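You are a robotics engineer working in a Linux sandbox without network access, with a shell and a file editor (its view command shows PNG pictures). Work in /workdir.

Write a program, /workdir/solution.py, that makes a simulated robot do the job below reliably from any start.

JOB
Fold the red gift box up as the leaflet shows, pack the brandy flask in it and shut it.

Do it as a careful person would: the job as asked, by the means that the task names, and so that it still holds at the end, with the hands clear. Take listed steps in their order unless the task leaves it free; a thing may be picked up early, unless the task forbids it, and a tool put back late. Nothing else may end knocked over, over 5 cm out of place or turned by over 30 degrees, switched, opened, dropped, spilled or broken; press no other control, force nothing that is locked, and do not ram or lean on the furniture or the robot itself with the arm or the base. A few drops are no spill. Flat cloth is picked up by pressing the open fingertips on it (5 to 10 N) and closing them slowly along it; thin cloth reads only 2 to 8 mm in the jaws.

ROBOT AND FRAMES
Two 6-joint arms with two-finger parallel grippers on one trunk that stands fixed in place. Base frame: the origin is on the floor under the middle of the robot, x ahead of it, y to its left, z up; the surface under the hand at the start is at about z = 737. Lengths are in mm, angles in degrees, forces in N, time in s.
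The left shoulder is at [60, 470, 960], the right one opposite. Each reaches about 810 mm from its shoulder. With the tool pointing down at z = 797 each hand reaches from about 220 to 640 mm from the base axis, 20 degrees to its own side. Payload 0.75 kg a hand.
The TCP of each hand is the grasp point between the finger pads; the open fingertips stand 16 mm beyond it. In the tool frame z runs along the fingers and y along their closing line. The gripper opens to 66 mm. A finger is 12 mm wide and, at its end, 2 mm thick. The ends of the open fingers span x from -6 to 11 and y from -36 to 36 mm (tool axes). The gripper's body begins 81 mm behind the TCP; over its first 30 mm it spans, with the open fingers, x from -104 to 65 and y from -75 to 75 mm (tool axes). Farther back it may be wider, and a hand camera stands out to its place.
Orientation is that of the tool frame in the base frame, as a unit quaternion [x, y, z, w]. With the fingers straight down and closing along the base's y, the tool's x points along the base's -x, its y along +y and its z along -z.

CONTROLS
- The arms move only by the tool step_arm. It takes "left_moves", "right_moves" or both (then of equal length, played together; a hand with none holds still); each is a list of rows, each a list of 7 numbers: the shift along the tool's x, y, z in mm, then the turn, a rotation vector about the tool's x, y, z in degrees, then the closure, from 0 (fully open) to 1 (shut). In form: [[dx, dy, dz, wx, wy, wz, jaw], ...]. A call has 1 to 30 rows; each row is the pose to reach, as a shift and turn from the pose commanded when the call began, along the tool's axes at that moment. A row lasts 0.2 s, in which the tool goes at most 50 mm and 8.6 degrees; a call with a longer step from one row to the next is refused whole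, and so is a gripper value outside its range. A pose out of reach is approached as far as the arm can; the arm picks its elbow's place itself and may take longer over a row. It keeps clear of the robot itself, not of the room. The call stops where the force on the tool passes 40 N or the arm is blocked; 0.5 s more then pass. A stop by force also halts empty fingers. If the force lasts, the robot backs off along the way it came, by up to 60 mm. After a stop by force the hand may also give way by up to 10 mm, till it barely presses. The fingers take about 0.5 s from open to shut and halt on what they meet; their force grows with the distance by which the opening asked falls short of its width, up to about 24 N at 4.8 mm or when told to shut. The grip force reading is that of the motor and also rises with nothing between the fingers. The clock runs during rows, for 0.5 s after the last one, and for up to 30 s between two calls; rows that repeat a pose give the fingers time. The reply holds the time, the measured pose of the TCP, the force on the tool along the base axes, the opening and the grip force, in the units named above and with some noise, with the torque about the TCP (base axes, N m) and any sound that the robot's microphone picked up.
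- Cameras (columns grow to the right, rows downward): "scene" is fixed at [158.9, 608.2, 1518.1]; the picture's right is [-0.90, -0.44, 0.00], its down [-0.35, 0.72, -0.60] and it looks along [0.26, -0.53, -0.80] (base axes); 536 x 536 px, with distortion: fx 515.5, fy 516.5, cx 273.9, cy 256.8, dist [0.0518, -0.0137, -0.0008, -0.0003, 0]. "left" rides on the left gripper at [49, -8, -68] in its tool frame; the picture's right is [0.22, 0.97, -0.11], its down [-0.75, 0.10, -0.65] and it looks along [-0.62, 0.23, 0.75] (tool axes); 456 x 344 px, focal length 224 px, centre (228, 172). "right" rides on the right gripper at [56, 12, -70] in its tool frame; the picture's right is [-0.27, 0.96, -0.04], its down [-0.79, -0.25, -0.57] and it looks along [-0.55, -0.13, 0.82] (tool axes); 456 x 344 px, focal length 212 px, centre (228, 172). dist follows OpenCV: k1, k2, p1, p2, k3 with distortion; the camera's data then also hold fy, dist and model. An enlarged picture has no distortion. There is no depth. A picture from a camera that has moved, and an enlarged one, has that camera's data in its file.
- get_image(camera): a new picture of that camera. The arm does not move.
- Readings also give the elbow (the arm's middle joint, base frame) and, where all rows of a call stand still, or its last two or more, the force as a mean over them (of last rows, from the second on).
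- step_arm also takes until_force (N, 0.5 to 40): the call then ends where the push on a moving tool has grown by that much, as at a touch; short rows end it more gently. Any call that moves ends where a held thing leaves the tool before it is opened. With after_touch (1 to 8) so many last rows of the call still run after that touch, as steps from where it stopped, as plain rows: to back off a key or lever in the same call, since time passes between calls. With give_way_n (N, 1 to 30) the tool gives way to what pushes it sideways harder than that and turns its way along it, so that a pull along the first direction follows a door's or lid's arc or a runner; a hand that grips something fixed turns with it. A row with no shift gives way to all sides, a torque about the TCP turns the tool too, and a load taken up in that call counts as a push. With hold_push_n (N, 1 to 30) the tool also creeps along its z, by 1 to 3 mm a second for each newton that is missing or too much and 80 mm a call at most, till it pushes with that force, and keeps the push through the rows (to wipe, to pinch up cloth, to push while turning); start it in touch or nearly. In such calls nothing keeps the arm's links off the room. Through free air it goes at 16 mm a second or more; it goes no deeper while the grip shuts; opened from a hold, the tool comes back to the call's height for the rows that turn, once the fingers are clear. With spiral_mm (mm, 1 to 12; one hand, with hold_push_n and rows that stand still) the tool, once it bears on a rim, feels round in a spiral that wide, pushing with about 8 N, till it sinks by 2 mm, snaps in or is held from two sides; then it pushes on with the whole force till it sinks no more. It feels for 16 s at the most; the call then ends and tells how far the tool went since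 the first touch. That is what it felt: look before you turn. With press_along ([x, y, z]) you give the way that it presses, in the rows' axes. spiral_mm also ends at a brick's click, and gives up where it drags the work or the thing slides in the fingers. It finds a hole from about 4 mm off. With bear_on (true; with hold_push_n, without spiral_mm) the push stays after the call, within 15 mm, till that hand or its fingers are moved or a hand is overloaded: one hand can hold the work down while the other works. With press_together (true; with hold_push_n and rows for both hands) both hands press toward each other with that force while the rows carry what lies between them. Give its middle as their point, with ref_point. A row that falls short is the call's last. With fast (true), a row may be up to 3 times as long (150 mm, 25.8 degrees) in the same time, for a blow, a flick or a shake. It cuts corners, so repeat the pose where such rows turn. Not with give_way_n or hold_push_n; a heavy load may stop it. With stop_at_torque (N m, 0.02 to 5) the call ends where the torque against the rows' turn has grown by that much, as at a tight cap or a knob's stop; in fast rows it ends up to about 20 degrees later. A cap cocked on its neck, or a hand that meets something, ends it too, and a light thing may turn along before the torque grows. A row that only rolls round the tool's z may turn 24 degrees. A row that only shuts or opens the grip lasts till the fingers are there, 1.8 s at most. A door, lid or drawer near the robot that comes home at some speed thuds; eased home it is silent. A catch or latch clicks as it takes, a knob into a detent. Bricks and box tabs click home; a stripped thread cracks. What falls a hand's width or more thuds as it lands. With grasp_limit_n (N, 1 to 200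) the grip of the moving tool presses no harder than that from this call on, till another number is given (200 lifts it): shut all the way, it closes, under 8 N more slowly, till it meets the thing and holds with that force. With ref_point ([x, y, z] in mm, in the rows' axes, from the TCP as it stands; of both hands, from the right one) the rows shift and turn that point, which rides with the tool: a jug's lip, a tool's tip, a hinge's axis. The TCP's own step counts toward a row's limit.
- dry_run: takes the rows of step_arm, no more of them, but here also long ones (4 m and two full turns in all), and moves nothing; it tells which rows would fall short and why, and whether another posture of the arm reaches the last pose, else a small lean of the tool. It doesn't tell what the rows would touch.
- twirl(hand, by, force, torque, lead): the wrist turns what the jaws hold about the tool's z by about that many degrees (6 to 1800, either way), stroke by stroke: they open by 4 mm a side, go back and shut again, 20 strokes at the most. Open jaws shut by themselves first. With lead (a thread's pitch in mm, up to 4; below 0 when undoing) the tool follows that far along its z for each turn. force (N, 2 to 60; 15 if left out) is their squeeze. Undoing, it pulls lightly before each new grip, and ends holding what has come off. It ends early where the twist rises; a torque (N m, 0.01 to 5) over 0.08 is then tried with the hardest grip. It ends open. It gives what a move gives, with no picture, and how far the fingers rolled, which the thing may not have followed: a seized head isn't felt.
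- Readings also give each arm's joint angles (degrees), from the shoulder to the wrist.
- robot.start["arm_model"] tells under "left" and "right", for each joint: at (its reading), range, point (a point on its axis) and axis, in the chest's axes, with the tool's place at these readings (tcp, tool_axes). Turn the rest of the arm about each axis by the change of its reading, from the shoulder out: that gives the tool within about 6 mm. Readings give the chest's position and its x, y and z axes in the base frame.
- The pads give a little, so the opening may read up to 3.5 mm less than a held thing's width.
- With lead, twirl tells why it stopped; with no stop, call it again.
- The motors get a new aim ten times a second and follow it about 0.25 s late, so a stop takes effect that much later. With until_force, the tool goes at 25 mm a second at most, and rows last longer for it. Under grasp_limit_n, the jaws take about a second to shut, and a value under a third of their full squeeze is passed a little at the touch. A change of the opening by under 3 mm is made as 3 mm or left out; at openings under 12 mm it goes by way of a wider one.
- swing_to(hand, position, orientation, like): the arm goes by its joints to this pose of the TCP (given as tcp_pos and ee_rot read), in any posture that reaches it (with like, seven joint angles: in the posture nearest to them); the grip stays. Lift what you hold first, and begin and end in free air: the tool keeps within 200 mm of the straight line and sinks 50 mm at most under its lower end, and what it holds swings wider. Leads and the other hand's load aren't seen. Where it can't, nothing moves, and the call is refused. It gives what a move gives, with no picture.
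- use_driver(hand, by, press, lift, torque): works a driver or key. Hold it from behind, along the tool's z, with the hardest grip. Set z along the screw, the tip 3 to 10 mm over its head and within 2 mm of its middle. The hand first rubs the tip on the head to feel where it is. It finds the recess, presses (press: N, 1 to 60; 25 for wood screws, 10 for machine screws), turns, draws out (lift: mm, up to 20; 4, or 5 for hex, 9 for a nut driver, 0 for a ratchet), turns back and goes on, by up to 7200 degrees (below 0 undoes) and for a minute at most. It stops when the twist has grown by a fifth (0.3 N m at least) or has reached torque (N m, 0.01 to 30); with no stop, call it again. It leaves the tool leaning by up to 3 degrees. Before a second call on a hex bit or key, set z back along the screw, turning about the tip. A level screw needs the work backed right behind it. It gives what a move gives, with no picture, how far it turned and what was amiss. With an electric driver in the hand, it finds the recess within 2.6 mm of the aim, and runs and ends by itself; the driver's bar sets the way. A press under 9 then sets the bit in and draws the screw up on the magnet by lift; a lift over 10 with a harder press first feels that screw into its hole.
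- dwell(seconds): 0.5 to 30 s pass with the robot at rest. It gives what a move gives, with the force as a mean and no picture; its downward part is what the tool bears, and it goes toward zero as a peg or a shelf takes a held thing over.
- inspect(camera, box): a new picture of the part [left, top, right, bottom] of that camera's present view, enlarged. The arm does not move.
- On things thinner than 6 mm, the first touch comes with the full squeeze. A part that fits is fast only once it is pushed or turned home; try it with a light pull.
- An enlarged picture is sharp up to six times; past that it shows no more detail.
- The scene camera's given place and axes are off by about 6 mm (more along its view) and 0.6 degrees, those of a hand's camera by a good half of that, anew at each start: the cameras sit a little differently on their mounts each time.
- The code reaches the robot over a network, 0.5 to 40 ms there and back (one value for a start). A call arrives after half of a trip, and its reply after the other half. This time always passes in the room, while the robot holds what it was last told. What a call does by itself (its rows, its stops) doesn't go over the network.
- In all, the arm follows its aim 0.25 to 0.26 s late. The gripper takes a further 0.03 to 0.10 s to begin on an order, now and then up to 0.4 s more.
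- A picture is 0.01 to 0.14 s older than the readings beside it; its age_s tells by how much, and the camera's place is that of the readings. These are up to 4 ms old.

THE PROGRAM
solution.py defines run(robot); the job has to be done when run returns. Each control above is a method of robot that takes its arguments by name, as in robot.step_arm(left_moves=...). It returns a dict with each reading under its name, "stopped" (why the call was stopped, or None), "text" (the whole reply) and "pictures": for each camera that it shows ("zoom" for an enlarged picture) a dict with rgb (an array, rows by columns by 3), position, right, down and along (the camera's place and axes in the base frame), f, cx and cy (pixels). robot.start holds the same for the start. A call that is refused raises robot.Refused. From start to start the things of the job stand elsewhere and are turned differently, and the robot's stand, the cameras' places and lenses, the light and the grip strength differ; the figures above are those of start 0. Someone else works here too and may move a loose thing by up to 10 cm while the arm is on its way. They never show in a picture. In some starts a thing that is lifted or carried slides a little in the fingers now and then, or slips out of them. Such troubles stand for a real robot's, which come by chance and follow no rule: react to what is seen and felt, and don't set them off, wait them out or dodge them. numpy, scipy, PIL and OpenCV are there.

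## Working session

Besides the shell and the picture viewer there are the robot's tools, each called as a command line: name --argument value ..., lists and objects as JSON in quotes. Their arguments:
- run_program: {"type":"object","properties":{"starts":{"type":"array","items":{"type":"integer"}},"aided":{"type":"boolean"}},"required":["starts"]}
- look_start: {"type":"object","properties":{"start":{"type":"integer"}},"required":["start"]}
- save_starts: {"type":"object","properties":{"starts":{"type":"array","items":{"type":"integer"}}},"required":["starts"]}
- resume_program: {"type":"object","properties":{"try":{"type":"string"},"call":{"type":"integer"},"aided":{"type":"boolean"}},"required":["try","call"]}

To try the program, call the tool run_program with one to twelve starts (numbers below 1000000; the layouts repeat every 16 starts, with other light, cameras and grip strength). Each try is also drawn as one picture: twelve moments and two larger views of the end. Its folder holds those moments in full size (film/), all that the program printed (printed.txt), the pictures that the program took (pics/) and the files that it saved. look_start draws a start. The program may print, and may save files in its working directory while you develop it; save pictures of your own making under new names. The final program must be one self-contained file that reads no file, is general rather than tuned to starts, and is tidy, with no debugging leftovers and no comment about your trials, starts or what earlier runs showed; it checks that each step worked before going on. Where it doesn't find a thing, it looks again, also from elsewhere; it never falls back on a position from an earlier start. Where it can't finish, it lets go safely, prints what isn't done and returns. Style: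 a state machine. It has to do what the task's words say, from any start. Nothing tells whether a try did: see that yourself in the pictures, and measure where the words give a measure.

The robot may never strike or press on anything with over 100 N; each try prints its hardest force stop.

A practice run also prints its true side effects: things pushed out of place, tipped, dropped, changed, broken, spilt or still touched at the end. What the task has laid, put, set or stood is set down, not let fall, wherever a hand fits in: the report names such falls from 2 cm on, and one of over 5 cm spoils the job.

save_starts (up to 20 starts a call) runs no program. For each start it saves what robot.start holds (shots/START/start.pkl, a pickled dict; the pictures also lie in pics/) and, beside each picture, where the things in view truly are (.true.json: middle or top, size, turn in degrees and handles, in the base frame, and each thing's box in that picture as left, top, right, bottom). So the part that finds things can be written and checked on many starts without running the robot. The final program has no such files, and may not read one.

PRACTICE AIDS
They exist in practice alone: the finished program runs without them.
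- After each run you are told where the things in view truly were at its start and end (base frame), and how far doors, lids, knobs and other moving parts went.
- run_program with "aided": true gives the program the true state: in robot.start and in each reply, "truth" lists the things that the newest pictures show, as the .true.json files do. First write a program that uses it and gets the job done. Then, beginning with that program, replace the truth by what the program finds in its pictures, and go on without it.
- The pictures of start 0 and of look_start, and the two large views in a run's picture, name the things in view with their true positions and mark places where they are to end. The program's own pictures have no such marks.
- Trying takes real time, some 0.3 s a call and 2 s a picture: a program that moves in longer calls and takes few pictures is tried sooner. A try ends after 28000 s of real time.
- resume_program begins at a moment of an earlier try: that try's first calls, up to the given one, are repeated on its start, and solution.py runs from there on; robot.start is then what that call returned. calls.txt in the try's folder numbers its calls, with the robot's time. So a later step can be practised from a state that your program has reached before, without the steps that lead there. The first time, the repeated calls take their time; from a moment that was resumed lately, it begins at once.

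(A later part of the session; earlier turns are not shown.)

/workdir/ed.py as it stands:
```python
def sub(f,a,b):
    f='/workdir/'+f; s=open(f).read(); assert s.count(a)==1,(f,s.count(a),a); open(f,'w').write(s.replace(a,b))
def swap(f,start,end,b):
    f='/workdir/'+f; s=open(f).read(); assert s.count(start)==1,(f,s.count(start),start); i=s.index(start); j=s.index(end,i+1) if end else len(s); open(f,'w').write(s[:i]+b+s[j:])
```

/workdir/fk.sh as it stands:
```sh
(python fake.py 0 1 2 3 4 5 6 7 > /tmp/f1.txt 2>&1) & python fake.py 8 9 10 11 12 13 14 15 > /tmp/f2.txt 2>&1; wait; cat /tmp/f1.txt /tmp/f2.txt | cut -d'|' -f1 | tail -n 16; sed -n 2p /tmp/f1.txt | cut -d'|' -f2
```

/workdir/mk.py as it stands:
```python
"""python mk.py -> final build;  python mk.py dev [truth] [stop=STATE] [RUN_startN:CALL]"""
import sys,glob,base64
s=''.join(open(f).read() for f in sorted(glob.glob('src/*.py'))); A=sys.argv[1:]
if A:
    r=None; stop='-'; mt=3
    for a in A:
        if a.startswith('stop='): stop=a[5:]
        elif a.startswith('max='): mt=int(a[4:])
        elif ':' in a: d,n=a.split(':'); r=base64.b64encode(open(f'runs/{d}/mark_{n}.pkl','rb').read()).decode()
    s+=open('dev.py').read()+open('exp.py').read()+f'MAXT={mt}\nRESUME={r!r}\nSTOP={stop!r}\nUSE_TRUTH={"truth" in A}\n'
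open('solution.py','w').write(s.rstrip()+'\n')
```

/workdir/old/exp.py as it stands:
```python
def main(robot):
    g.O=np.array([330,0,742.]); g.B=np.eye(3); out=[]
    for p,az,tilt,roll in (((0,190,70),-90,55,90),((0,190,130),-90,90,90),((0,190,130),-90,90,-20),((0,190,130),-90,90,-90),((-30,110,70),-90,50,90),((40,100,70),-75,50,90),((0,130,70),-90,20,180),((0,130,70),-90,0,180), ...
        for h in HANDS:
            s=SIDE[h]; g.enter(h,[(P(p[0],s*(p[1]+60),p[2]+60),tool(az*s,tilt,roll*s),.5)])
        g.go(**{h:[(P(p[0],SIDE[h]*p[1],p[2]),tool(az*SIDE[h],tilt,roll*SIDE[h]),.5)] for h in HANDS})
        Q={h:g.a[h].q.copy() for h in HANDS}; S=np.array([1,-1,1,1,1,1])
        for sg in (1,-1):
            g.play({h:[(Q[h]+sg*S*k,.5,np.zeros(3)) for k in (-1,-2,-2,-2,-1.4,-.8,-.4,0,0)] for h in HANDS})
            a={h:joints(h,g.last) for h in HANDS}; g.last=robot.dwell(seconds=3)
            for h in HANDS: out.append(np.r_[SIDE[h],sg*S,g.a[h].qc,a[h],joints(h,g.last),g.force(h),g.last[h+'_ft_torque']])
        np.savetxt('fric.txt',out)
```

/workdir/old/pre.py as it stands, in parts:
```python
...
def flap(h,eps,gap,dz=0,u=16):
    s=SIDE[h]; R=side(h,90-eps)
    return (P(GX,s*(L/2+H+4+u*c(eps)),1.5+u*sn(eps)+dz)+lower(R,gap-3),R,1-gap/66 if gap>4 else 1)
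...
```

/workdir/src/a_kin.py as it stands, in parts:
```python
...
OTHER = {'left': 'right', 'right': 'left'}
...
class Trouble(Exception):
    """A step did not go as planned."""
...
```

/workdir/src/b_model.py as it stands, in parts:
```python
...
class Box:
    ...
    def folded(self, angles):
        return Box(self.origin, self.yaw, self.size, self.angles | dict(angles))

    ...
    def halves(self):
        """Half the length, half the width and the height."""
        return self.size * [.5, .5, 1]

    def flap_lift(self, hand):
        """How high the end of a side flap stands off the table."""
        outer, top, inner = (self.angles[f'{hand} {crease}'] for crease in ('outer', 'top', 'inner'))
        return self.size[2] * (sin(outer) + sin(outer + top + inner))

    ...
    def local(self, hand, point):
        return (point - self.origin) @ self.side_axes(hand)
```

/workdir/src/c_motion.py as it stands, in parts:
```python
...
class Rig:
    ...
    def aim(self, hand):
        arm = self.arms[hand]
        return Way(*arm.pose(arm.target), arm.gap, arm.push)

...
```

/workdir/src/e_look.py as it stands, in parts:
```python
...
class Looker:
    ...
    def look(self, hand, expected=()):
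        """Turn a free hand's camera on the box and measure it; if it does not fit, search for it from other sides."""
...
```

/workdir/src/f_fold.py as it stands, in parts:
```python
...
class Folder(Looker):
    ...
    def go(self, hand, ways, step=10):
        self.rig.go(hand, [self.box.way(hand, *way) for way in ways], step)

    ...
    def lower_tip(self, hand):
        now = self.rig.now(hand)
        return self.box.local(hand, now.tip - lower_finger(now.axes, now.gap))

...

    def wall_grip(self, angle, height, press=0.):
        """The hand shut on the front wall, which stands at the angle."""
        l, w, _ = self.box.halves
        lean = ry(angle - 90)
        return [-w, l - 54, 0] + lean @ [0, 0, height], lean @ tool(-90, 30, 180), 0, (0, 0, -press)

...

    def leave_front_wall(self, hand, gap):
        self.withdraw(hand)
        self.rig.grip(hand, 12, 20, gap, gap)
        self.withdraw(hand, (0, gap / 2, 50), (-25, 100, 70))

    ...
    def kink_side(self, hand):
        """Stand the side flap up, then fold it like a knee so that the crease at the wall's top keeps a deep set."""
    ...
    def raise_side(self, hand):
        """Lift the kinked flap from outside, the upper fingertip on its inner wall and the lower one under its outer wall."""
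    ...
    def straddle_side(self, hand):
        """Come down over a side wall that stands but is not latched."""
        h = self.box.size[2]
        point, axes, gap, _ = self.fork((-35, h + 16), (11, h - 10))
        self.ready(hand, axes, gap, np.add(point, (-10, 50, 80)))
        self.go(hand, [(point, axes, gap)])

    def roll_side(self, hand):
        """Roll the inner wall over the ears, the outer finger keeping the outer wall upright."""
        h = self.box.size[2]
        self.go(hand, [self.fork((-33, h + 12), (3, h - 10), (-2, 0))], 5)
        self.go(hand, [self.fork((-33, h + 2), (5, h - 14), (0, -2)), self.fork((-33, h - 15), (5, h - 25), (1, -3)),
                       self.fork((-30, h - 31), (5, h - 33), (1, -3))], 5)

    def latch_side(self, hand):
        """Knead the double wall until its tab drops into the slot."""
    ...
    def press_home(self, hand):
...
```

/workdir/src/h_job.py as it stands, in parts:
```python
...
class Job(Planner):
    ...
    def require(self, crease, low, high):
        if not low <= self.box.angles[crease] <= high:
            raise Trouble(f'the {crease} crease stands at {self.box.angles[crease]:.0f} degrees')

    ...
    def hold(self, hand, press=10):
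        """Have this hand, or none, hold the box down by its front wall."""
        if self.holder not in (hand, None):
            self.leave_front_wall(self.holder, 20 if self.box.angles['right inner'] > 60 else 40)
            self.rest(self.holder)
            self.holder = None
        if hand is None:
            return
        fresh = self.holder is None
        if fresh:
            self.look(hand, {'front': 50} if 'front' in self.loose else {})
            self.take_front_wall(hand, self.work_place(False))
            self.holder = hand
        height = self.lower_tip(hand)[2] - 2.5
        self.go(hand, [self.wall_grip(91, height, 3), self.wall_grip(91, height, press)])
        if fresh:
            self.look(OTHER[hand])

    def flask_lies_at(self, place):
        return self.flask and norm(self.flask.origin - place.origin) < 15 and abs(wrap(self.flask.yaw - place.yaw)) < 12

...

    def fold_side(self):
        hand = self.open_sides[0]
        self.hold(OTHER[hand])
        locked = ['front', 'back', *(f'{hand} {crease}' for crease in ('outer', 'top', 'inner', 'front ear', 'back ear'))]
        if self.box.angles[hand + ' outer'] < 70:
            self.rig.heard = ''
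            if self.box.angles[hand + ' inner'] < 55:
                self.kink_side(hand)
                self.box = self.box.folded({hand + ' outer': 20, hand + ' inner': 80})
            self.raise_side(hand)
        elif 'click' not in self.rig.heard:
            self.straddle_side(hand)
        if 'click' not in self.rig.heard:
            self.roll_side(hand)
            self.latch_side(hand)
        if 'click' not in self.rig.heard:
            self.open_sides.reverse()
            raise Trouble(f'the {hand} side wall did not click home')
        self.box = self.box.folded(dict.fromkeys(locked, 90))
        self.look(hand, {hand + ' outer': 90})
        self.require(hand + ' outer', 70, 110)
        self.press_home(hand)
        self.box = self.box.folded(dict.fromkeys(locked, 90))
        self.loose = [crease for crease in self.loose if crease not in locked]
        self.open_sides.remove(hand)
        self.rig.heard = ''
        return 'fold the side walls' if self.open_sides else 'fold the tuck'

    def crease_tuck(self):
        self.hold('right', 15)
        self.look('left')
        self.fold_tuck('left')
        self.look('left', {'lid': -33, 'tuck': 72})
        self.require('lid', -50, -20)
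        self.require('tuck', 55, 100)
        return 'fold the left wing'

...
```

```bash
cd /workdir && grep -n "def flap_lift" -A6 src/b_model.py; cat > e.py <<'EOF'
from ed import *
sub('src/f_fold.py','''    def wall_grip(self, angle, height, press=0.):''','''    def wall_grip(self, angle, height, press=0., inset=54.):''')
sub('src/f_fold.py','return [-w, l - 54, 0] + lean','return [-w, l - inset, 0] + lean')
sub('src/f_fold.py','''    def leave_front_wall(self, hand, gap):''','''    def bear_on_front_wall(self, hand, press):
        """Press the box down by its pinched front wall, without drawing it along."""
        inset = self.box.halves[0] - self.box.local(hand, self.rig.aim(hand).tip)[1]
        self.go(hand, [self.wall_grip(91, self.lower_tip(hand)[2] - 2.5, push, inset) for push in (3, press)])

    def leave_front_wall(self, hand, gap):''')
sub('src/h_job.py','''        height = self.lower_tip(hand)[2] - 2.5
        self.go(hand, [self.wall_grip(91, height, 3), self.wall_grip(91, height, press)])
''','''        self.bear_on_front_wall(hand, press)
''')
swap('src/h_job.py','    def fold_side(self):','    def crease_tuck(self):','''    def fold_side(self):
        hand = self.open_sides[0]
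        self.hold(OTHER[hand])
        outer, top, inner = (f'{hand} {crease}' for crease in ('outer', 'top', 'inner'))
        locked = ['front', 'back', outer, top, inner, hand + ' front ear', hand + ' back ear']
        if self.box.angles[outer] < 70:
            self.rig.heard = ''
            if self.box.kink(hand) < 50:
                self.kink_side(hand)
                self.look(hand, {outer: 20, top: 77})
            if self.box.kink(hand) < 50:
                self.put_side_off('did not keep its kink')
            self.raise_side(hand)
        elif 'click' not in self.rig.heard:
            self.straddle_side(hand)
        if 'click' not in self.rig.heard:
            self.roll_side(hand)
            self.latch_side(hand)
        if 'click' not in self.rig.heard:
            self.put_side_off('did not click home')
        self.box = self.box.folded(dict.fromkeys(locked, 90))
        self.look(hand, {outer: 90})
        self.require(outer, 70, 110)
        self.press_home(hand)
        self.box = self.box.folded(dict.fromkeys(locked, 90))
        self.loose = [crease for crease in self.loose if crease not in locked]
        self.open_sides.remove(hand)
        self.rig.heard = ''
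        return 'fold the side walls' if self.open_sides else 'fold the tuck'

''')
sub('src/h_job.py','''    def flask_lies_at(self, place):''','''    def put_side_off(self, reason):
        """Leave a side wall till the other one is locked, which squares the box."""
        self.open_sides.reverse()
        raise Trouble(f'the {self.open_sides[-1]} side wall {reason}')

    def flask_lies_at(self, place):''')
sub('src/b_model.py','''    def flap_lift(''','''    def kink(self, hand):
        """The angle between the outer and the inner wall of a side flap."""
        return self.angles[hand + ' top'] + self.angles[hand + ' inner']

    def flap_lift(''')
EOF
python e.py; grep -n "def crease_tuck" -B3 -A2 src/h_job.py; bash fk.sh 2>&1 | tail -20 | cut -c1-160
```

```text
119:    def flap_lift(self, hand):
120-        """How high the end of a side flap stands off the table."""
121-        outer, top, inner = (self.angles[f'{hand} {crease}'] for crease in ('outer', 'top', 'inner'))
122-        return self.size[2] * (sin(outer) + sin(outer + top + inner))
123-
124-    def places(self):
125-        """The axes and the origin of each folded panel in the base frame."""
243-        self.rig.heard = ''
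244-        return 'fold the side walls' if self.open_sides else 'fold the tuck'
245-
246:    def crease_tuck(self):
247-        self.hold('right', 15)
248-        self.look('left')
0  [335.   0.] park r20,-15 e20 [ 520. -340.] pe17 
1  [335.   0.] park r0,-15 e30 [ 520. -340.] pe18 
2  [335.   0.] park r20,-15 e27 [ 520. -340.] nudge l at [190. 122.] by 100 [313. 189.] 2 pe18 
3  [285.   0.] park r40,-15 e11 [ 480. -340.] nudge l at [184. 120.] by 75 [252. 165.] 2 pe17 
4  [305.   0.] park r0,-15 e33 [ 500. -340.] pe18 
5  [350.   0.] park l54,-40 e-8 [ 460. -160.] park r20,-15 e20 [ 540. -340.] nudge l at [130. 109.] by 75 [359. 104.] 19 pe18 
6  [375.  15.] park r40,-15 e18 [ 560. -340.] nudge l at [169. 119.] by 150 [386.  88.] -3 pe16 
7  [285.  30.] park r54,-15 e7 [ 460. -340.] pe18 
8  [285.   0.] park r0,-15 e19 [ 460. -340.] pe17 
9  [285.  30.] park r0,-15 e16 [ 460. -340.] nudge l at [-21. 197.] by 150 [294.  40.] -34 pe17 
10  [335.   0.] park r0,-15 e24 [ 520. -340.] nudge l at [177. 115.] by 100 [314.  46.] 25 pe16 
11  [335.   0.] park r0,-15 e27 [ 520. -340.] pe18 
12  [365.   0.] park r0,-15 e22 [ 560. -340.] nudge l at [182. 122.] by 125 [373.  90.] 4 pe17 
13  [335.   0.] park r0,-15 e0 [ 520. -340.] pe17 
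14  [335.   0.] park r20,-15 e15 [ 520. -340.] pe18 
15  [335.   0.] park r40,-15 e12 [ 520. -340.] pe17 
 tip_lid.lreach=2 5s
```

```bash
cd /workdir && rm -rf old/src_078 && cp -r src old/src_078 && python mk.py dev max=4; cat lg.sh
```

```text
n=$(ls -d runs/* | tail -1 | cut -c6-8); for d in runs/${1:-$n}_start${2:-*}; do echo "== $d"; grep -v "left the tool\|N'\]$" $d/log.txt | sed 's/stops so far: [0-9]*, the hardest at//; s/(the readings are.*//; s/the force on the tool passed its limit//' | cut -c1-170 | awk '/^#/{printf "%s %s; ", $1, $NF; next} {print}'; echo; done
```

run_program --starts '[177,178,179,180,181,182,183,185,186,187,189,191]' --aided true

```text
start 177: the program ran to its end; ended at 1318 s after 616 calls; force stops 0; side effects: none; picture: runs/078_start177/film.png
truly, at the start (base frame, mm): red gift box middle [386.0, -28.0, 744.0], turned -104.0 degrees; brandy flask middle [417.0, -240.0, 755.0], turned -163.0 degrees; red gift box inside top [390.0, -29.0, 745.0], turned -104.0 degrees; red gift box right inner wall middle [346.0, -191.0, 744.0], turned to 0.0 degrees (shut 90.0, open 0.0); red gift box right wall top middle [352.0, -167.0, 744.0], turned to 0.0 degrees (shut 90.0, open 0.0); red gift box right back ear middle [427.0, -154.0, 744.0], turned to 0.0 degrees (shut 90.0, open 0.0); red gift box right outer wall middle [358.0, -142.0, 744.0], turned to -0.0 degrees (shut 90.0, open 0.0); red gift box right lid wing middle [500.0, -158.0, 744.0], turned to 0.0 degrees (shut 90.0, open 0.0); red gift box left front ear middle [345.0, 97.0, 744.0], turned to -0.0 degrees (shut 90.0, open 0.0); red gift box front wall middle [317.0, -11.0, 744.0], turned to 0.0 degrees (shut 90.0, open 0.0); red gift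 box right front ear middle [291.0, -120.0, 744.0], turned to -0.0 degrees (shut 90.0, open 0.0); red gift box left outer wall middle [414.0, 85.0, 744.0], turned to -0.0 degrees (shut 90.0, open 0.0); red gift box left wall top middle [420.0, 110.0, 744.0], turned to 0.0 degrees (shut 90.0, open 0.0); red gift box left inner wall middle [426.0, 134.0, 744.0], turned to 0.0 degrees (shut 90.0, open 0.0); red gift box back wall middle [456.0, -46.0, 744.0], turned to -0.0 degrees (shut 90.0, open 0.0); red gift box lid middle [523.0, -62.0, 744.0], turned to -0.0 degrees (shut 90.0, open 0.0)
truly, at the end (base frame, mm): red gift box middle [342.0, 62.0, 744.0], turned -91.0 degrees; brandy flask middle [344.0, 58.0, 758.0], turned 89.0 degrees; red gift box right wall top middle [340.0, -29.0, 788.0], turned to 94.5 degrees (shut 90.0, open 0.0); red gift box right outer wall middle [340.0, -33.0, 766.0], turned to 89.4 degrees (shut 90.0, open 0.0); red gift box right front ear middle [312.0, -29.0, 765.0], turned to 89.4 degrees (shut 90.0, open 0.0); red gift box right lid wing middle [341.0, -22.0, 771.0], turned to 88.4 degrees (shut 90.0, open 0.0); red gift box right inner wall middle [340.0, -26.0, 766.0], turned to 84.6 degrees (shut 90.0, open 0.0); red gift box right back ear middle [368.0, -30.0, 764.0], turned to 89.4 degrees (shut 90.0, open 0.0); red gift box lid middle [342.0, 62.0, 786.0], turned to 91.2 degrees (shut 90.0, open 0.0); red gift box front wall middle [292.0, 63.0, 766.0], turned to 88.9 degrees (shut 90.0, open 0.0); red gift box tuck flap middle [295.0, 62.0, 765.0], turned to 88.3 degrees (shut 90.0, open 0.0); red gift box back wall middle [390.0, 61.0, 766.0], turned to 91.6 degrees (shut 90.0, open 0.0); red gift box left wall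 top middle [344.0, 153.0, 788.0], turned to 95.0 degrees (shut 90.0, open 0.0); red gift box left lid wing middle [344.0, 145.0, 771.0], turned to 88.2 degrees (shut 90.0, open 0.0); red gift box left inner wall middle [344.0, 149.0, 766.0], turned to 84.2 degrees (shut 90.0, open 0.0); red gift box left outer wall middle [344.0, 156.0, 766.0], turned to 89.4 degrees (shut 90.0, open 0.0)
truly, parts that move: red gift box right inner wall turns from 90 (shut) to 0 (open) degrees: 0 at the start, 0 to 109.6 on the way, 84.6 at the end; red gift box right wall top turns from 90 (shut) to 0 (open) degrees: 0 at the start, -1.6 to 138.2 on the way, 94.5 at the end; red gift box right back ear turns from 90 (shut) to 0 (open) degrees: 0 at the start, -5.6 to 157.5 on the way, 89.4 at the end; red gift box right outer wall turns from 90 (shut) to 0 (open) degrees: -0 at the start, -9.5 to 90.7 on the way, 89.4 at the end; red gift box right lid wing turns from 90 (shut) to 0 (open) degrees: 0 at the start, -1.4 to 103.7 on the way, 88.4 at the end; red gift box left front ear turns from 90 (shut) to 0 (open) degrees: -0 at the start, -0 to 155 on the way, 89.4 at the end; red gift box front wall turns from 90 (shut) to 0 (open) degrees: 0 at the start, 0 to 91.3 on the way, 88.9 at the end; red gift box right front ear turns from 90 (shut) to 0 (open) degrees: -0 at the start, -0 to 161.8 on the way, 89.4 at the end

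start 178: the program ran to its end; ended at 1220 s after 568 calls; force stops 0; side effects: none; picture: runs/078_start178/film.png
truly, at the start (base frame, mm): red gift box middle [344.0, 239.0, 746.0], turned -71.0 degrees; brandy flask middle [519.0, -239.0, 757.0], turned -21.0 degrees; red gift box inside top [348.0, 240.0, 748.0], turned -71.0 degrees; red gift box right inner wall middle [400.0, 72.0, 746.0], turned to -0.0 degrees (shut 90.0, open 0.0); red gift box left lid wing middle [470.0, 383.0, 746.0], turned to 0.0 degrees (shut 90.0, open 0.0); red gift box left back ear middle [386.0, 368.0, 746.0], turned to 0.0 degrees (shut 90.0, open 0.0); red gift box right wall top middle [391.0, 100.0, 746.0], turned to -0.0 degrees (shut 90.0, open 0.0); red gift box lid middle [499.0, 291.0, 746.0], turned to -0.0 degrees (shut 90.0, open 0.0); red gift box back wall middle [423.0, 265.0, 746.0], turned to -0.0 degrees (shut 90.0, open 0.0); red gift box right front ear middle [302.0, 110.0, 746.0], turned to -0.0 degrees (shut 90.0, open 0.0); red gift box right outer wall middle [381.0, 129.0, 746.0], turned to -0.0 degrees (shut 90.0, open 0.0); red gift box tuck flap middle [572.0, 315.0, 746.0], turned to -0.0 degrees (shut 90.0, open 0.0); red gift box left outer wall middle [307.0, 349.0, 746.0], turned to -0.0 degrees (shut 90.0, open 0.0); red gift box left wall top middle [298.0, 378.0, 746.0], turned to -0.0 degrees (shut 90.0, open 0.0); red gift box right lid wing middle [531.0, 199.0, 746.0], turned to 0.0 degrees (shut 90.0, open 0.0); red gift box left inner wall middle [288.0, 406.0, 746.0], turned to -0.0 degrees (shut 90.0, open 0.0)
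truly, at the end (base frame, mm): red gift box middle [344.0, 11.0, 746.0], turned -82.0 degrees; red gift box right wall top middle [357.0, -73.0, 801.0], turned to 83.4 degrees (shut 90.0, open 0.0); red gift box right front ear middle [325.0, -78.0, 772.0], turned to 89.5 degrees (shut 90.0, open 0.0); red gift box right outer wall middle [357.0, -77.0, 774.0], turned to 89.5 degrees (shut 90.0, open 0.0); red gift box right lid wing middle [355.0, -66.0, 778.0], turned to 88.8 degrees (shut 90.0, open 0.0); red gift box right inner wall middle [356.0, -70.0, 775.0], turned to 95.8 degrees (shut 90.0, open 0.0); red gift box lid middle [345.0, 11.0, 798.0], turned to 91.1 degrees (shut 90.0, open 0.0); red gift box front wall middle [289.0, 3.0, 773.0], turned to 89.1 degrees (shut 90.0, open 0.0); red gift box tuck flap middle [292.0, 3.0, 772.0], turned to 88.4 degrees (shut 90.0, open 0.0); red gift box back wall middle [399.0, 19.0, 774.0], turned to 91.4 degrees (shut 90.0, open 0.0); red gift box left wall top middle [332.0, 96.0, 800.0], turned to 92.1 degrees (shut 90.0, open 0.0); red gift box left lid wing middle [333.0, 88.0, 778.0], turned to 88.8 degrees (shut 90.0, open 0.0); red gift box left front ear middle [300.0, 91.0, 772.0], turned to 89.5 degrees (shut 90.0, open 0.0); red gift box left inner wall middle [333.0, 92.0, 774.0], turned to 87.2 degrees (shut 90.0, open 0.0); red gift box left outer wall middle [332.0, 99.0, 774.0], turned to 89.5 degrees (shut 90.0, open 0.0); red gift box left back ear middle [363.0, 100.0, 771.0], turned to 89.5 degrees (shut 90.0, open 0.0)
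truly, parts that move: red gift box right inner wall turns from 90 (shut) to 0 (open) degrees: -0 at the start, -0.3 to 123.3 on the way, 95.8 at the end; red gift box left lid wing turns from 90 (shut) to 0 (open) degrees: 0 at the start, -0.5 to 110.4 on the way, 88.8 at the end; red gift box left back ear turns from 90 (shut) to 0 (open) degrees: 0 at the start, -3.6 to 154.3 on the way, 89.5 at the end; red gift box right wall top turns from 90 (shut) to 0 (open) degrees: -0 at the start, -2.5 to 133.4 on the way, 83.4 at the end; red gift box lid turns from 90 (shut) to 0 (open) degrees: -0 at the start, -57.9 to 91.1 on the way, 91.1 at the end; red gift box back wall turns from 90 (shut) to 0 (open) degrees: -0 at the start, -0.1 to 137 on the way, 91.4 at the end; red gift box right front ear turns from 90 (shut) to 0 (open) degrees: -0 at the start, -0 to 141.8 on the way, 89.5 at the end; red gift box right outer wall turns from 90 (shut) to 0 (open) degrees: -0 at the start, -3.5 to 90.5 on the way, 89.5 at the end

start 179: the program ran to its end; ended at 1337 s after 618 calls; force stops 0; side effects: none; picture: runs/078_start179/film.png
truly, at the start (base frame, mm): red gift box middle [276.0, 203.0, 743.0], turned -75.0 degrees; brandy flask middle [449.0, 6.0, 754.0], turned 12.0 degrees; red gift box inside top [280.0, 204.0, 745.0], turned -75.0 degrees; red gift box right inner wall middle [322.0, 35.0, 743.0], turned to -0.0 degrees (shut 90.0, open 0.0); red gift box right wall top middle [314.0, 63.0, 743.0], turned to -0.0 degrees (shut 90.0, open 0.0); red gift box right outer wall middle [306.0, 92.0, 743.0], turned to -0.0 degrees (shut 90.0, open 0.0); red gift box right front ear middle [228.0, 78.0, 743.0], turned to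 -0.0 degrees (shut 90.0, open 0.0); red gift box right back ear middle [381.0, 120.0, 743.0], turned to 0.0 degrees (shut 90.0, open 0.0); red gift box front wall middle [199.0, 182.0, 743.0], turned to 0.0 degrees (shut 90.0, open 0.0); red gift box left back ear middle [323.0, 328.0, 743.0], turned to 0.0 degrees (shut 90.0, open 0.0); red gift box left inner wall middle [229.0, 372.0, 743.0], turned to -0.0 degrees (shut 90.0, open 0.0); red gift box left wall top middle [237.0, 343.0, 743.0], turned to -0.0 degrees (shut 90.0, open 0.0); red gift box left outer wall middle [245.0, 314.0, 743.0], turned to -0.0 degrees (shut 90.0, open 0.0); red gift box right lid wing middle [456.0, 153.0, 743.0], turned to 0.0 degrees (shut 90.0, open 0.0); red gift box back wall middle [354.0, 225.0, 743.0], turned to -0.0 degrees (shut 90.0, open 0.0); red gift box left lid wing middle [405.0, 339.0, 743.0], turned to 0.0 degrees (shut 90.0, open 0.0)
truly, at the end (base frame, mm): red gift box middle [335.0, 27.0, 743.0], turned -77.0 degrees; red gift box right wall top middle [354.0, -56.0, 797.0], turned to 89.4 degrees (shut 90.0, open 0.0); red gift box right front ear middle [324.0, -63.0, 769.0], turned to 89.4 degrees (shut 90.0, open 0.0); red gift box right outer wall middle [355.0, -59.0, 770.0], turned to 89.5 degrees (shut 90.0, open 0.0); red gift box right lid wing middle [352.0, -48.0, 775.0], turned to 88.8 degrees (shut 90.0, open 0.0); red gift box right inner wall middle [353.0, -52.0, 771.0], turned to 89.8 degrees (shut 90.0, open 0.0); red gift box lid middle [335.0, 27.0, 795.0], turned to 91.2 degrees (shut 90.0, open 0.0); red gift box front wall middle [282.0, 15.0, 770.0], turned to 89.1 degrees (shut 90.0, open 0.0); red gift box back wall middle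 [386.0, 39.0, 770.0], turned to 91.4 degrees (shut 90.0, open 0.0); red gift box left wall top middle [315.0, 110.0, 797.0], turned to 91.3 degrees (shut 90.0, open 0.0); red gift box left lid wing middle [317.0, 102.0, 775.0], turned to 88.8 degrees (shut 90.0, open 0.0); red gift box left front ear middle [285.0, 102.0, 769.0], turned to 89.4 degrees (shut 90.0, open 0.0); red gift box left inner wall middle [316.0, 106.0, 771.0], turned to 88.0 degrees (shut 90.0, open 0.0); red gift box left outer wall middle [315.0, 113.0, 770.0], turned to 89.5 degrees (shut 90.0, open 0.0); red gift box left back ear middle [345.0, 116.0, 768.0], turned to 89.5 degrees (shut 90.0, open 0.0)
truly, parts that move: red gift box right inner wall turns from 90 (shut) to 0 (open) degrees: -0 at the start, -0 to 122.4 on the way, 89.8 at the end; red gift box right wall top turns from 90 (shut) to 0 (open) degrees: -0 at the start, -1.2 to 130 on the way, 89.4 at the end; red gift box right outer wall turns from 90 (shut) to 0 (open) degrees: -0 at the start, -4.3 to 90.5 on the way, 89.5 at the end; red gift box right front ear turns from 90 (shut) to 0 (open) degrees: -0 at the start, -0 to 143.7 on the way, 89.4 at the end; red gift box right back ear turns from 90 (shut) to 0 (open) degrees: 0 at the start, -3.1 to 153.6 on the way, 89.5 at the end; red gift box front wall turns from 90 (shut) to 0 (open) degrees: 0 at the start, 0 to 91.2 on the way, 89.1 at the end; red gift box left back ear turns from 90 (shut) to 0 (open) degrees: 0 at the start, -3.1 to 150.1 on the way, 89.5 at the end; red gift box left inner wall turns from 90 (shut) to 0 (open) degrees: -0 at the start, -0 to 110 on the way, 88 at the end

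start 180: the program ran to its end; ended at 1246 s after 580 calls; force stops 0; side effects: none; picture: runs/078_start180/film.png
truly, at the start (base frame, mm): red gift box middle [289.0, 98.0, 745.0], turned -99.0 degrees; brandy flask middle [391.0, -246.0, 756.0], turned 98.0 degrees; red gift box inside top [294.0, 97.0, 746.0], turned -99.0 degrees; red gift box left back ear middle [384.0, 203.0, 745.0], turned to 0.0 degrees (shut 90.0, open 0.0); red gift box left lid wing middle [462.0, 176.0, 745.0], turned to 0.0 degrees (shut 90.0, open 0.0); red gift box left wall top middle [311.0, 245.0, 745.0], turned to 0.0 degrees (shut 90.0, open 0.0); red gift box left outer wall middle [307.0, 218.0, 745.0], turned to -0.0 degrees (shut 90.0, open 0.0); red gift box left inner wall middle [315.0, 271.0, 745.0], turned to 0.0 degrees (shut 90.0, open 0.0); red gift box back wall middle [368.0, 86.0, 745.0], turned to -0.0 degrees (shut 90.0, open 0.0); red gift box lid middle [445.0, 75.0, 745.0], turned to -0.0 degrees (shut 90.0, open 0.0); red gift box left front ear middle [230.0, 226.0, 745.0], turned to -0.0 degrees (shut 90.0, open 0.0); red gift box tuck flap middle [519.0, 63.0, 745.0], turned to 0.0 degrees (shut 90.0, open 0.0); red gift box right inner wall middle [264.0, -75.0, 745.0], turned to 0.0 degrees (shut 90.0, open 0.0); red gift box right wall top middle [267.0, -49.0, 745.0], turned to 0.0 degrees (shut 90.0, open 0.0); red gift box front wall middle [211.0, 110.0, 745.0], turned to 0.0 degrees (shut 90.0, open 0.0); red gift box right outer wall middle [271.0, -22.0, 745.0], turned to -0.0 degrees (shut 90.0, open 0.0)
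truly, at the end (base frame, mm): red gift box middle [336.0, 36.0, 745.0], turned -82.0 degrees; brandy flask middle [338.0, 35.0, 758.0], turned 97.0 degrees; red gift box inside top [341.0, 37.0, 746.0], turned -82.0 degrees; red gift box right wall top middle [350.0, -57.0, 792.0], turned to 85.9 degrees (shut 90.0, open 0.0); red gift box right front ear middle [318.0, -61.0, 767.0], turned to 89.5 degrees (shut 90.0, open 0.0); red gift box right outer wall middle [350.0, -60.0, 768.0], turned to 89.5 degrees (shut 90.0, open 0.0); red gift box right lid wing middle [349.0, -50.0, 773.0], turned to 87.2 degrees (shut 90.0, open 0.0); red gift box right inner wall middle [349.0, -54.0, 769.0], turned to 94.4 degrees (shut 90.0, open 0.0); red gift box right back ear middle [381.0, -52.0, 766.0], turned to 89.5 degrees (shut 90.0, open 0.0); red gift box lid middle [337.0, 36.0, 790.0], turned to 90.9 degrees (shut 90.0, open 0.0); red gift box front wall middle [281.0, 28.0, 768.0], turned to 88.9 degrees (shut 90.0, open 0.0); red gift box tuck flap middle [284.0, 29.0, 767.0], turned to 88.6 degrees (shut 90.0, open 0.0); red gift box back wall middle [391.0, 44.0, 768.0], turned to 91.6 degrees (shut 90.0, open 0.0); red gift box left wall top middle [323.0, 130.0, 792.0], turned to 94.3 degrees (shut 90.0, open 0.0); red gift box left lid wing middle [324.0, 122.0, 773.0], turned to 88.6 degrees (shut 90.0, open 0.0); red gift box left inner wall middle [324.0, 126.0, 769.0], turned to 84.8 degrees (shut 90.0, open 0.0)
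truly, parts that move: red gift box left back ear turns from 90 (shut) to 0 (open) degrees: 0 at the start, -3.5 to 153.6 on the way, 89.5 at the end; red gift box left lid wing turns from 90 (shut) to 0 (open) degrees: 0 at the start, 0 to 120.6 on the way, 88.6 at the end; red gift box left wall top turns from 90 (shut) to 0 (open) degrees: 0 at the start, -1.3 to 135.7 on the way, 94.3 at the end; red gift box left outer wall turns from 90 (shut) to 0 (open) degrees: -0 at the start, -6.8 to 90.1 on the way, 89.4 at the end; red gift box left inner wall turns from 90 (shut) to 0 (open) degrees: 0 at the start, -0.1 to 109.3 on the way, 84.8 at the end; red gift box back wall turns from 90 (shut) to 0 (open) degrees: -0 at the start, -0.1 to 136.9 on the way, 91.6 at the end; red gift box lid turns from 90 (shut) to 0 (open) degrees: -0 at the start, -56.4 to 90.9 on the way, 90.9 at the end; red gift box left front ear turns from 90 (shut) to 0 (open) degrees: -0 at the start, -0 to 153.8 on the way, 89.5 at the end

start 181: the program ran to its end; ended at 1337 s after 636 calls; force stops 0; side effects: none; picture: runs/078_start181/film.png
truly, at the start (base frame, mm): red gift box middle [345.0, 131.0, 749.0], turned -54.0 degrees; brandy flask middle [611.0, -40.0, 760.0], turned -65.0 degrees; red gift box inside top [348.0, 133.0, 751.0], turned -54.0 degrees; red gift box left lid wing middle [407.0, 293.0, 749.0], turned to 0.0 degrees (shut 90.0, open 0.0); red gift box lid middle [462.0, 217.0, 749.0], turned to -0.0 degrees (shut 90.0, open 0.0); red gift box tuck flap middle [517.0, 257.0, 749.0], turned to -0.0 degrees (shut 90.0, open 0.0); red gift box left back ear middle [339.0, 261.0, 749.0], turned to 0.0 degrees (shut 90.0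, open 0.0); red gift box back wall middle [404.0, 175.0, 749.0], turned to -0.0 degrees (shut 90.0, open 0.0); leaflet middle [680.0, 387.0, 880.0], turned -75.0 degrees; red gift box left outer wall middle [278.0, 222.0, 749.0], turned to -0.0 degrees (shut 90.0, open 0.0); red gift box right lid wing middle [518.0, 142.0, 749.0], turned to 0.0 degrees (shut 90.0, open 0.0); red gift box left wall top middle [263.0, 243.0, 749.0], turned to 0.0 degrees (shut 90.0, open 0.0); red gift box left inner wall middle [248.0, 263.0, 749.0], turned to 0.0 degrees (shut 90.0, open 0.0); red gift box right back ear middle [467.0, 87.0, 749.0], turned to 0.0 degrees (shut 90.0, open 0.0); red gift box front wall middle [286.0, 88.0, 749.0], turned to 0.0 degrees (shut 90.0, open 0.0); red gift box right outer wall middle [411.0, 41.0, 749.0], turned to -0.0 degrees (shut 90.0, open 0.0)
truly, at the end (base frame, mm): red gift box middle [338.0, 30.0, 749.0], turned -75.0 degrees; red gift box inside top [342.0, 31.0, 751.0], turned -75.0 degrees; red gift box right wall top middle [361.0, -53.0, 794.0], turned to 94.5 degrees (shut 90.0, open 0.0); red gift box right front ear middle [332.0, -61.0, 771.0], turned to 89.4 degrees (shut 90.0, open 0.0); red gift box right outer wall middle [362.0, -57.0, 772.0], turned to 89.4 degrees (shut 90.0, open 0.0); red gift box right lid wing middle [359.0, -46.0, 776.0], turned to 88.3 degrees (shut 90.0, open 0.0); red gift box right inner wall middle [360.0, -50.0, 772.0], turned to 84.7 degrees (shut 90.0, open 0.0); red gift box right back ear middle [388.0, -46.0, 770.0], turned to 89.4 degrees (shut 90.0, open 0.0); red gift box lid middle [338.0, 30.0, 792.0], turned to 91.2 degrees (shut 90.0, open 0.0); red gift box front wall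 middle [289.0, 17.0, 771.0], turned to 89.0 degrees (shut 90.0, open 0.0); red gift box tuck flap middle [291.0, 17.0, 770.0], turned to 88.2 degrees (shut 90.0, open 0.0); red gift box back wall middle [386.0, 44.0, 772.0], turned to 91.5 degrees (shut 90.0, open 0.0); red gift box left wall top middle [315.0, 114.0, 794.0], turned to 94.7 degrees (shut 90.0, open 0.0); red gift box left lid wing middle [317.0, 106.0, 776.0], turned to 88.4 degrees (shut 90.0, open 0.0); red gift box left front ear middle [287.0, 106.0, 771.0], turned to 89.4 degrees (shut 90.0, open 0.0); red gift box left inner wall middle [316.0, 110.0, 772.0], turned to 84.3 degrees (shut 90.0, open 0.0)
truly, parts that move: red gift box left lid wing turns from 90 (shut) to 0 (open) degrees: 0 at the start, 0 to 121.8 on the way, 88.4 at the end; red gift box lid turns from 90 (shut) to 0 (open) degrees: -0 at the start, -57.3 to 91.2 on the way, 91.2 at the end; red gift box tuck flap turns from 90 (shut) to 0 (open) degrees: -0 at the start, -0 to 126.1 on the way, 88.2 at the end; red gift box left back ear turns from 90 (shut) to 0 (open) degrees: 0 at the start, -3.9 to 149.2 on the way, 89.4 at the end; red gift box back wall turns from 90 (shut) to 0 (open) degrees: -0 at the start, -0 to 137.1 on the way, 91.5 at the end; red gift box left outer wall turns from 90 (shut) to 0 (open) degrees: -0 at the start, -8 to 90.5 on the way, 89.4 at the end; red gift box right lid wing turns from 90 (shut) to 0 (open) degrees: 0 at the start, -2.8 to 105.6 on the way, 88.3 at the end; red gift box left wall top turns from 90 (shut) to 0 (open) degrees: 0 at the start, -2.1 to 134.8 on the way, 94.7 at the end

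start 182: the program ran to its end; ended at 1356 s after 535 calls; force stops 0; side effects: none; picture: runs/078_start182/film.png
truly, at the start (base frame, mm): red gift box middle [430.0, 172.0, 734.0], turned -68.0 degrees; brandy flask middle [504.0, -69.0, 745.0], turned 79.0 degrees; red gift box inside top [434.0, 174.0, 736.0], turned -68.0 degrees; red gift box left front ear middle [322.0, 250.0, 734.0], turned to -0.0 degrees (shut 90.0, open 0.0); red gift box left outer wall middle [387.0, 282.0, 734.0], turned to -0.0 degrees (shut 90.0, open 0.0); red gift box left wall top middle [377.0, 307.0, 734.0], turned to 0.0 degrees (shut 90.0, open 0.0); red gift box front wall middle [362.0, 146.0, 734.0], turned to 0.0 degrees (shut 90.0, open 0.0); red gift box left inner wall middle [368.0, 331.0, 734.0], turned to 0.0 degrees (shut 90.0, open 0.0); red gift box left back ear middle [456.0, 303.0, 734.0], turned to 0.0 degrees (shut 90.0, open 0.0); red gift box back wall middle [499.0, 200.0, 734.0], turned to -0.0 degrees (shut 90.0, open 0.0); red gift box right front ear middle [405.0, 41.0, 734.0], turned to -0.0 degrees (shut 90.0, open 0.0); red gift box left lid wing middle [530.0, 319.0, 734.0], turned to 0.0 degrees (shut 90.0, open 0.0); red gift box right outer wall middle [474.0, 63.0, 734.0], turned to -0.0 degrees (shut 90.0, open 0.0); red gift box lid middle [565.0, 226.0, 734.0], turned to -0.0 degrees (shut 90.0, open 0.0); red gift box right back ear middle [539.0, 94.0, 734.0], turned to 0.0 degrees (shut 90.0, open 0.0); red gift box right wall top middle [484.0, 38.0, 734.0], turned to 0.0 degrees (shut 90.0, open 0.0)
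truly, at the end (base frame, mm): red gift box middle [366.0, 18.0, 734.0], turned -90.0 degrees; brandy flask middle [563.0, -310.0, 745.0], turned 76.0 degrees; red gift box inside top [370.0, 18.0, 736.0], turned -90.0 degrees; red gift box right lid wing middle [415.0, -82.0, 830.0], turned to 1.1 degrees (shut 90.0, open 0.0); red gift box right wall top middle [366.0, -73.0, 782.0], turned to 74.9 degrees (shut 90.0, open 0.0); red gift box right outer wall middle [366.0, -76.0, 758.0], turned to 89.6 degrees (shut 90.0, open 0.0); red gift box right front ear middle [337.0, -73.0, 756.0], turned to 89.4 degrees (shut 90.0, open 0.0)
truly, parts that move: red gift box left front ear turns from 90 (shut) to 0 (open) degrees: -0 at the start, -0 to 155.9 on the way, 89.4 at the end; red gift box left outer wall turns from 90 (shut) to 0 (open) degrees: -0 at the start, -12.9 to 90.5 on the way, 89.4 at the end; red gift box left wall top turns from 90 (shut) to 0 (open) degrees: 0 at the start, 0 to 139.5 on the way, 94.7 at the end; red gift box front wall turns from 90 (shut) to 0 (open) degrees: 0 at the start, 0 to 91 on the way, 90.6 at the end; red gift box left inner wall turns from 90 (shut) to 0 (open) degrees: 0 at the start, -0.5 to 119.1 on the way, 84.4 at the end; red gift box left back ear turns from 90 (shut) to 0 (open) degrees: 0 at the start, -3.7 to 149.7 on the way, 89.4 at the end; red gift box back wall turns from 90 (shut) to 0 (open) degrees: -0 at the start, -0.2 to 137 on the way, 88.8 at the end; red gift box right front ear turns from 90 (shut) to 0 (open) degrees: -0 at the start, -0 to 158.9 on the way, 89.4 at the end
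fold the side walls: the right inner wall did not roll over
fold the side walls: the right inner wall did not roll over
fold the side walls: the right side wall did not click home
fold the side walls: the right side wall did not click home

start 183: the program ran to its end; ended at 1646 s after 720 calls; force stops 0; side effects: none; picture: runs/078_start183/film.png
truly, at the start (base frame, mm): red gift box middle [256.0, 6.0, 746.0], turned -129.0 degrees; brandy flask middle [244.0, -251.0, 757.0], turned -52.0 degrees; red gift box inside top [259.0, 4.0, 747.0], turned -129.0 degrees; red gift box left outer wall middle [330.0, 96.0, 746.0], turned to -0.0 degrees (shut 90.0, open 0.0); red gift box left wall top middle [348.0, 118.0, 746.0], turned to 0.0 degrees (shut 90.0, open 0.0); red gift box left back ear middle [380.0, 46.0, 746.0], turned to 0.0 degrees (shut 90.0, open 0.0); red gift box left inner wall middle [365.0, 138.0, 746.0], turned to 0.0 degrees (shut 90.0, open 0.0); red gift box left front ear middle [271.0, 136.0, 746.0], turned to -0.0 degrees (shut 90.0, open 0.0); red gift box right lid wing middle [304.0, -161.0, 746.0], turned to 0.0 degrees (shut 90.0, open 0.0); red gift box tuck flap middle [417.0, -127.0, 746.0], turned to -0.0 degrees (shut 90.0, open 0.0); red gift box back wall middle [312.0, -40.0, 746.0], turned to -0.0 degrees (shut 90.0, open 0.0); red gift box left lid wing middle [429.0, -9.0, 746.0], turned to 0.0 degrees (shut 90.0, open 0.0); red gift box front wall middle [201.0, 51.0, 746.0], turned to 0.0 degrees (shut 90.0, open 0.0); red gift box lid middle [366.0, -84.0, 746.0], turned to -0.0 degrees (shut 90.0, open 0.0); red gift box right back ear middle [241.0, -124.0, 746.0], turned to 0.0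 degrees (shut 90.0, open 0.0); leaflet middle [660.0, 146.0, 877.0], turned -103.0 degrees
truly, at the end (base frame, mm): red gift box middle [331.0, 30.0, 746.0], turned -80.0 degrees; brandy flask middle [332.0, 27.0, 760.0], turned -79.0 degrees; red gift box inside top [334.0, 31.0, 747.0], turned -80.0 degrees; red gift box right wall top middle [346.0, -58.0, 794.0], turned to 93.7 degrees (shut 90.0, open 0.0); red gift box right front ear middle [319.0, -63.0, 769.0], turned to 89.4 degrees (shut 90.0, open 0.0); red gift box right outer wall middle [347.0, -61.0, 770.0], turned to 89.4 degrees (shut 90.0, open 0.0); red gift box right lid wing middle [345.0, -50.0, 775.0], turned to 88.6 degrees (shut 90.0, open 0.0); red gift box right inner wall middle [346.0, -54.0, 770.0], turned to 85.5 degrees (shut 90.0, open 0.0); red gift box right back ear middle [372.0, -53.0, 768.0], turned to 89.4 degrees (shut 90.0, open 0.0); red gift box lid middle [331.0, 30.0, 792.0], turned to 91.4 degrees (shut 90.0, open 0.0); red gift box front wall middle [283.0, 22.0, 770.0], turned to 89.0 degrees (shut 90.0, open 0.0); red gift box tuck flap middle [286.0, 22.0, 769.0], turned to 88.1 degrees (shut 90.0, open 0.0); red gift box back wall middle [377.0, 39.0, 770.0], turned to 91.5 degrees (shut 90.0, open 0.0); red gift box left wall top middle [315.0, 119.0, 794.0], turned to 94.6 degrees (shut 90.0, open 0.0); red gift box left lid wing middle [316.0, 111.0, 775.0], turned to 88.5 degrees (shut 90.0, open 0.0); red gift box left inner wall middle [315.0, 115.0, 770.0], turned to 84.7 degrees (shut 90.0, open 0.0)
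truly, parts that move: red gift box left outer wall turns from 90 (shut) to 0 (open) degrees: -0 at the start, -4.4 to 90.5 on the way, 89.4 at the end; red gift box left wall top turns from 90 (shut) to 0 (open) degrees: 0 at the start, 0 to 134.5 on the way, 94.6 at the end; red gift box left back ear turns from 90 (shut) to 0 (open) degrees: 0 at the start, -5 to 152.7 on the way, 89.4 at the end; red gift box left inner wall turns from 90 (shut) to 0 (open) degrees: 0 at the start, -0.6 to 108.1 on the way, 84.7 at the end; red gift box left front ear turns from 90 (shut) to 0 (open) degrees: -0 at the start, -0 to 160.6 on the way, 89.4 at the end; red gift box right lid wing turns from 90 (shut) to 0 (open) degrees: 0 at the start, 0 to 103.3 on the way, 88.6 at the end; red gift box tuck flap turns from 90 (shut) to 0 (open) degrees: -0 at the start, -0 to 125 on the way, 88.1 at the end; red gift box back wall turns from 90 (shut) to 0 (open) degrees: -0 at the start, -0 to 138 on the way, 91.5 at the end
fold the side walls: the right inner wall did not roll over
fold the side walls: the right inner wall did not roll over
fold the side walls: the right inner wall did not roll over

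start 185: the program ran to its end; ended at 1274 s after 575 calls; force stops 0; side effects: none; picture: runs/078_start185/film.png
truly, at the start (base frame, mm): red gift box middle [356.0, 178.0, 739.0], turned -134.0 degrees; brandy flask middle [286.0, -142.0, 750.0], turned -27.0 degrees; red gift box inside top [359.0, 175.0, 741.0], turned -134.0 degrees; red gift box left front ear middle [374.0, 312.0, 739.0], turned to -0.0 degrees (shut 90.0, open 0.0); red gift box front wall middle [297.0, 234.0, 739.0], turned to 0.0 degrees (shut 90.0, open 0.0); red gift box left outer wall middle [435.0, 261.0, 739.0], turned to -0.0 degrees (shut 90.0, open 0.0); red gift box left wall top middle [455.0, 281.0, 739.0], turned to -0.0 degrees (shut 90.0, open 0.0); red gift box left inner wall middle [475.0, 302.0, 739.0], turned to 0.0 degrees (shut 90.0, open 0.0); red gift box left back ear middle [489.0, 202.0, 739.0], turned to 0.0 degrees (shut 90.0, open 0.0); red gift box back wall middle [414.0, 121.0, 739.0], turned to -0.0 degrees (shut 90.0, open 0.0); red gift box right back ear middle [337.0, 44.0, 739.0], turned to 0.0 degrees (shut 90.0, open 0.0); red gift box right inner wall middle [236.0, 54.0, 739.0], turned to 0.0 degrees (shut 90.0, open 0.0); red gift box right wall top middle [256.0, 74.0, 739.0], turned to -0.0 degrees (shut 90.0, open 0.0); red gift box right outer wall middle [276.0, 95.0, 739.0], turned to -0.0 degrees (shut 90.0, open 0.0); red gift box right lid wing middle [405.0, -4.0, 739.0], turned to 0.0 degrees (shut 90.0, open 0.0); red gift box left lid wing middle [539.0, 135.0, 739.0], turned to 0.0 degrees (shut 90.0, open 0.0)
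truly, at the end (base frame, mm): red gift box middle [338.0, 12.0, 739.0], turned -75.0 degrees; red gift box inside top [342.0, 13.0, 741.0], turned -75.0 degrees; red gift box right wall top middle [360.0, -71.0, 791.0], turned to 82.6 degrees (shut 90.0, open 0.0); red gift box right front ear middle [329.0, -79.0, 764.0], turned to 89.5 degrees (shut 90.0, open 0.0); red gift box right outer wall middle [360.0, -75.0, 765.0], turned to 89.5 degrees (shut 90.0, open 0.0); red gift box right lid wing middle [358.0, -64.0, 770.0], turned to 88.7 degrees (shut 90.0, open 0.0); red gift box right inner wall middle [359.0, -68.0, 767.0], turned to 96.6 degrees (shut 90.0, open 0.0); red gift box lid middle [338.0, 12.0, 788.0], turned to 91.1 degrees (shut 90.0, open 0.0); red gift box front wall middle [284.0, -2.0, 765.0], turned to 89.1 degrees (shut 90.0, open 0.0); red gift box tuck flap middle [287.0, -2.0, 764.0], turned to 88.4 degrees (shut 90.0, open 0.0); red gift box back wall middle [391.0, 26.0, 765.0], turned to 91.4 degrees (shut 90.0, open 0.0); red gift box left wall top middle [316.0, 95.0, 791.0], turned to 87.8 degrees (shut 90.0, open 0.0); red gift box left lid wing middle [318.0, 88.0, 770.0], turned to 88.7 degrees (shut 90.0, open 0.0); red gift box left front ear middle [285.0, 87.0, 764.0], turned to 89.5 degrees (shut 90.0, open 0.0); red gift box left inner wall middle [317.0, 92.0, 766.0], turned to 91.4 degrees (shut 90.0, open 0.0); red gift box left outer wall middle [316.0, 98.0, 765.0], turned to 89.4 degrees (shut 90.0, open 0.0)
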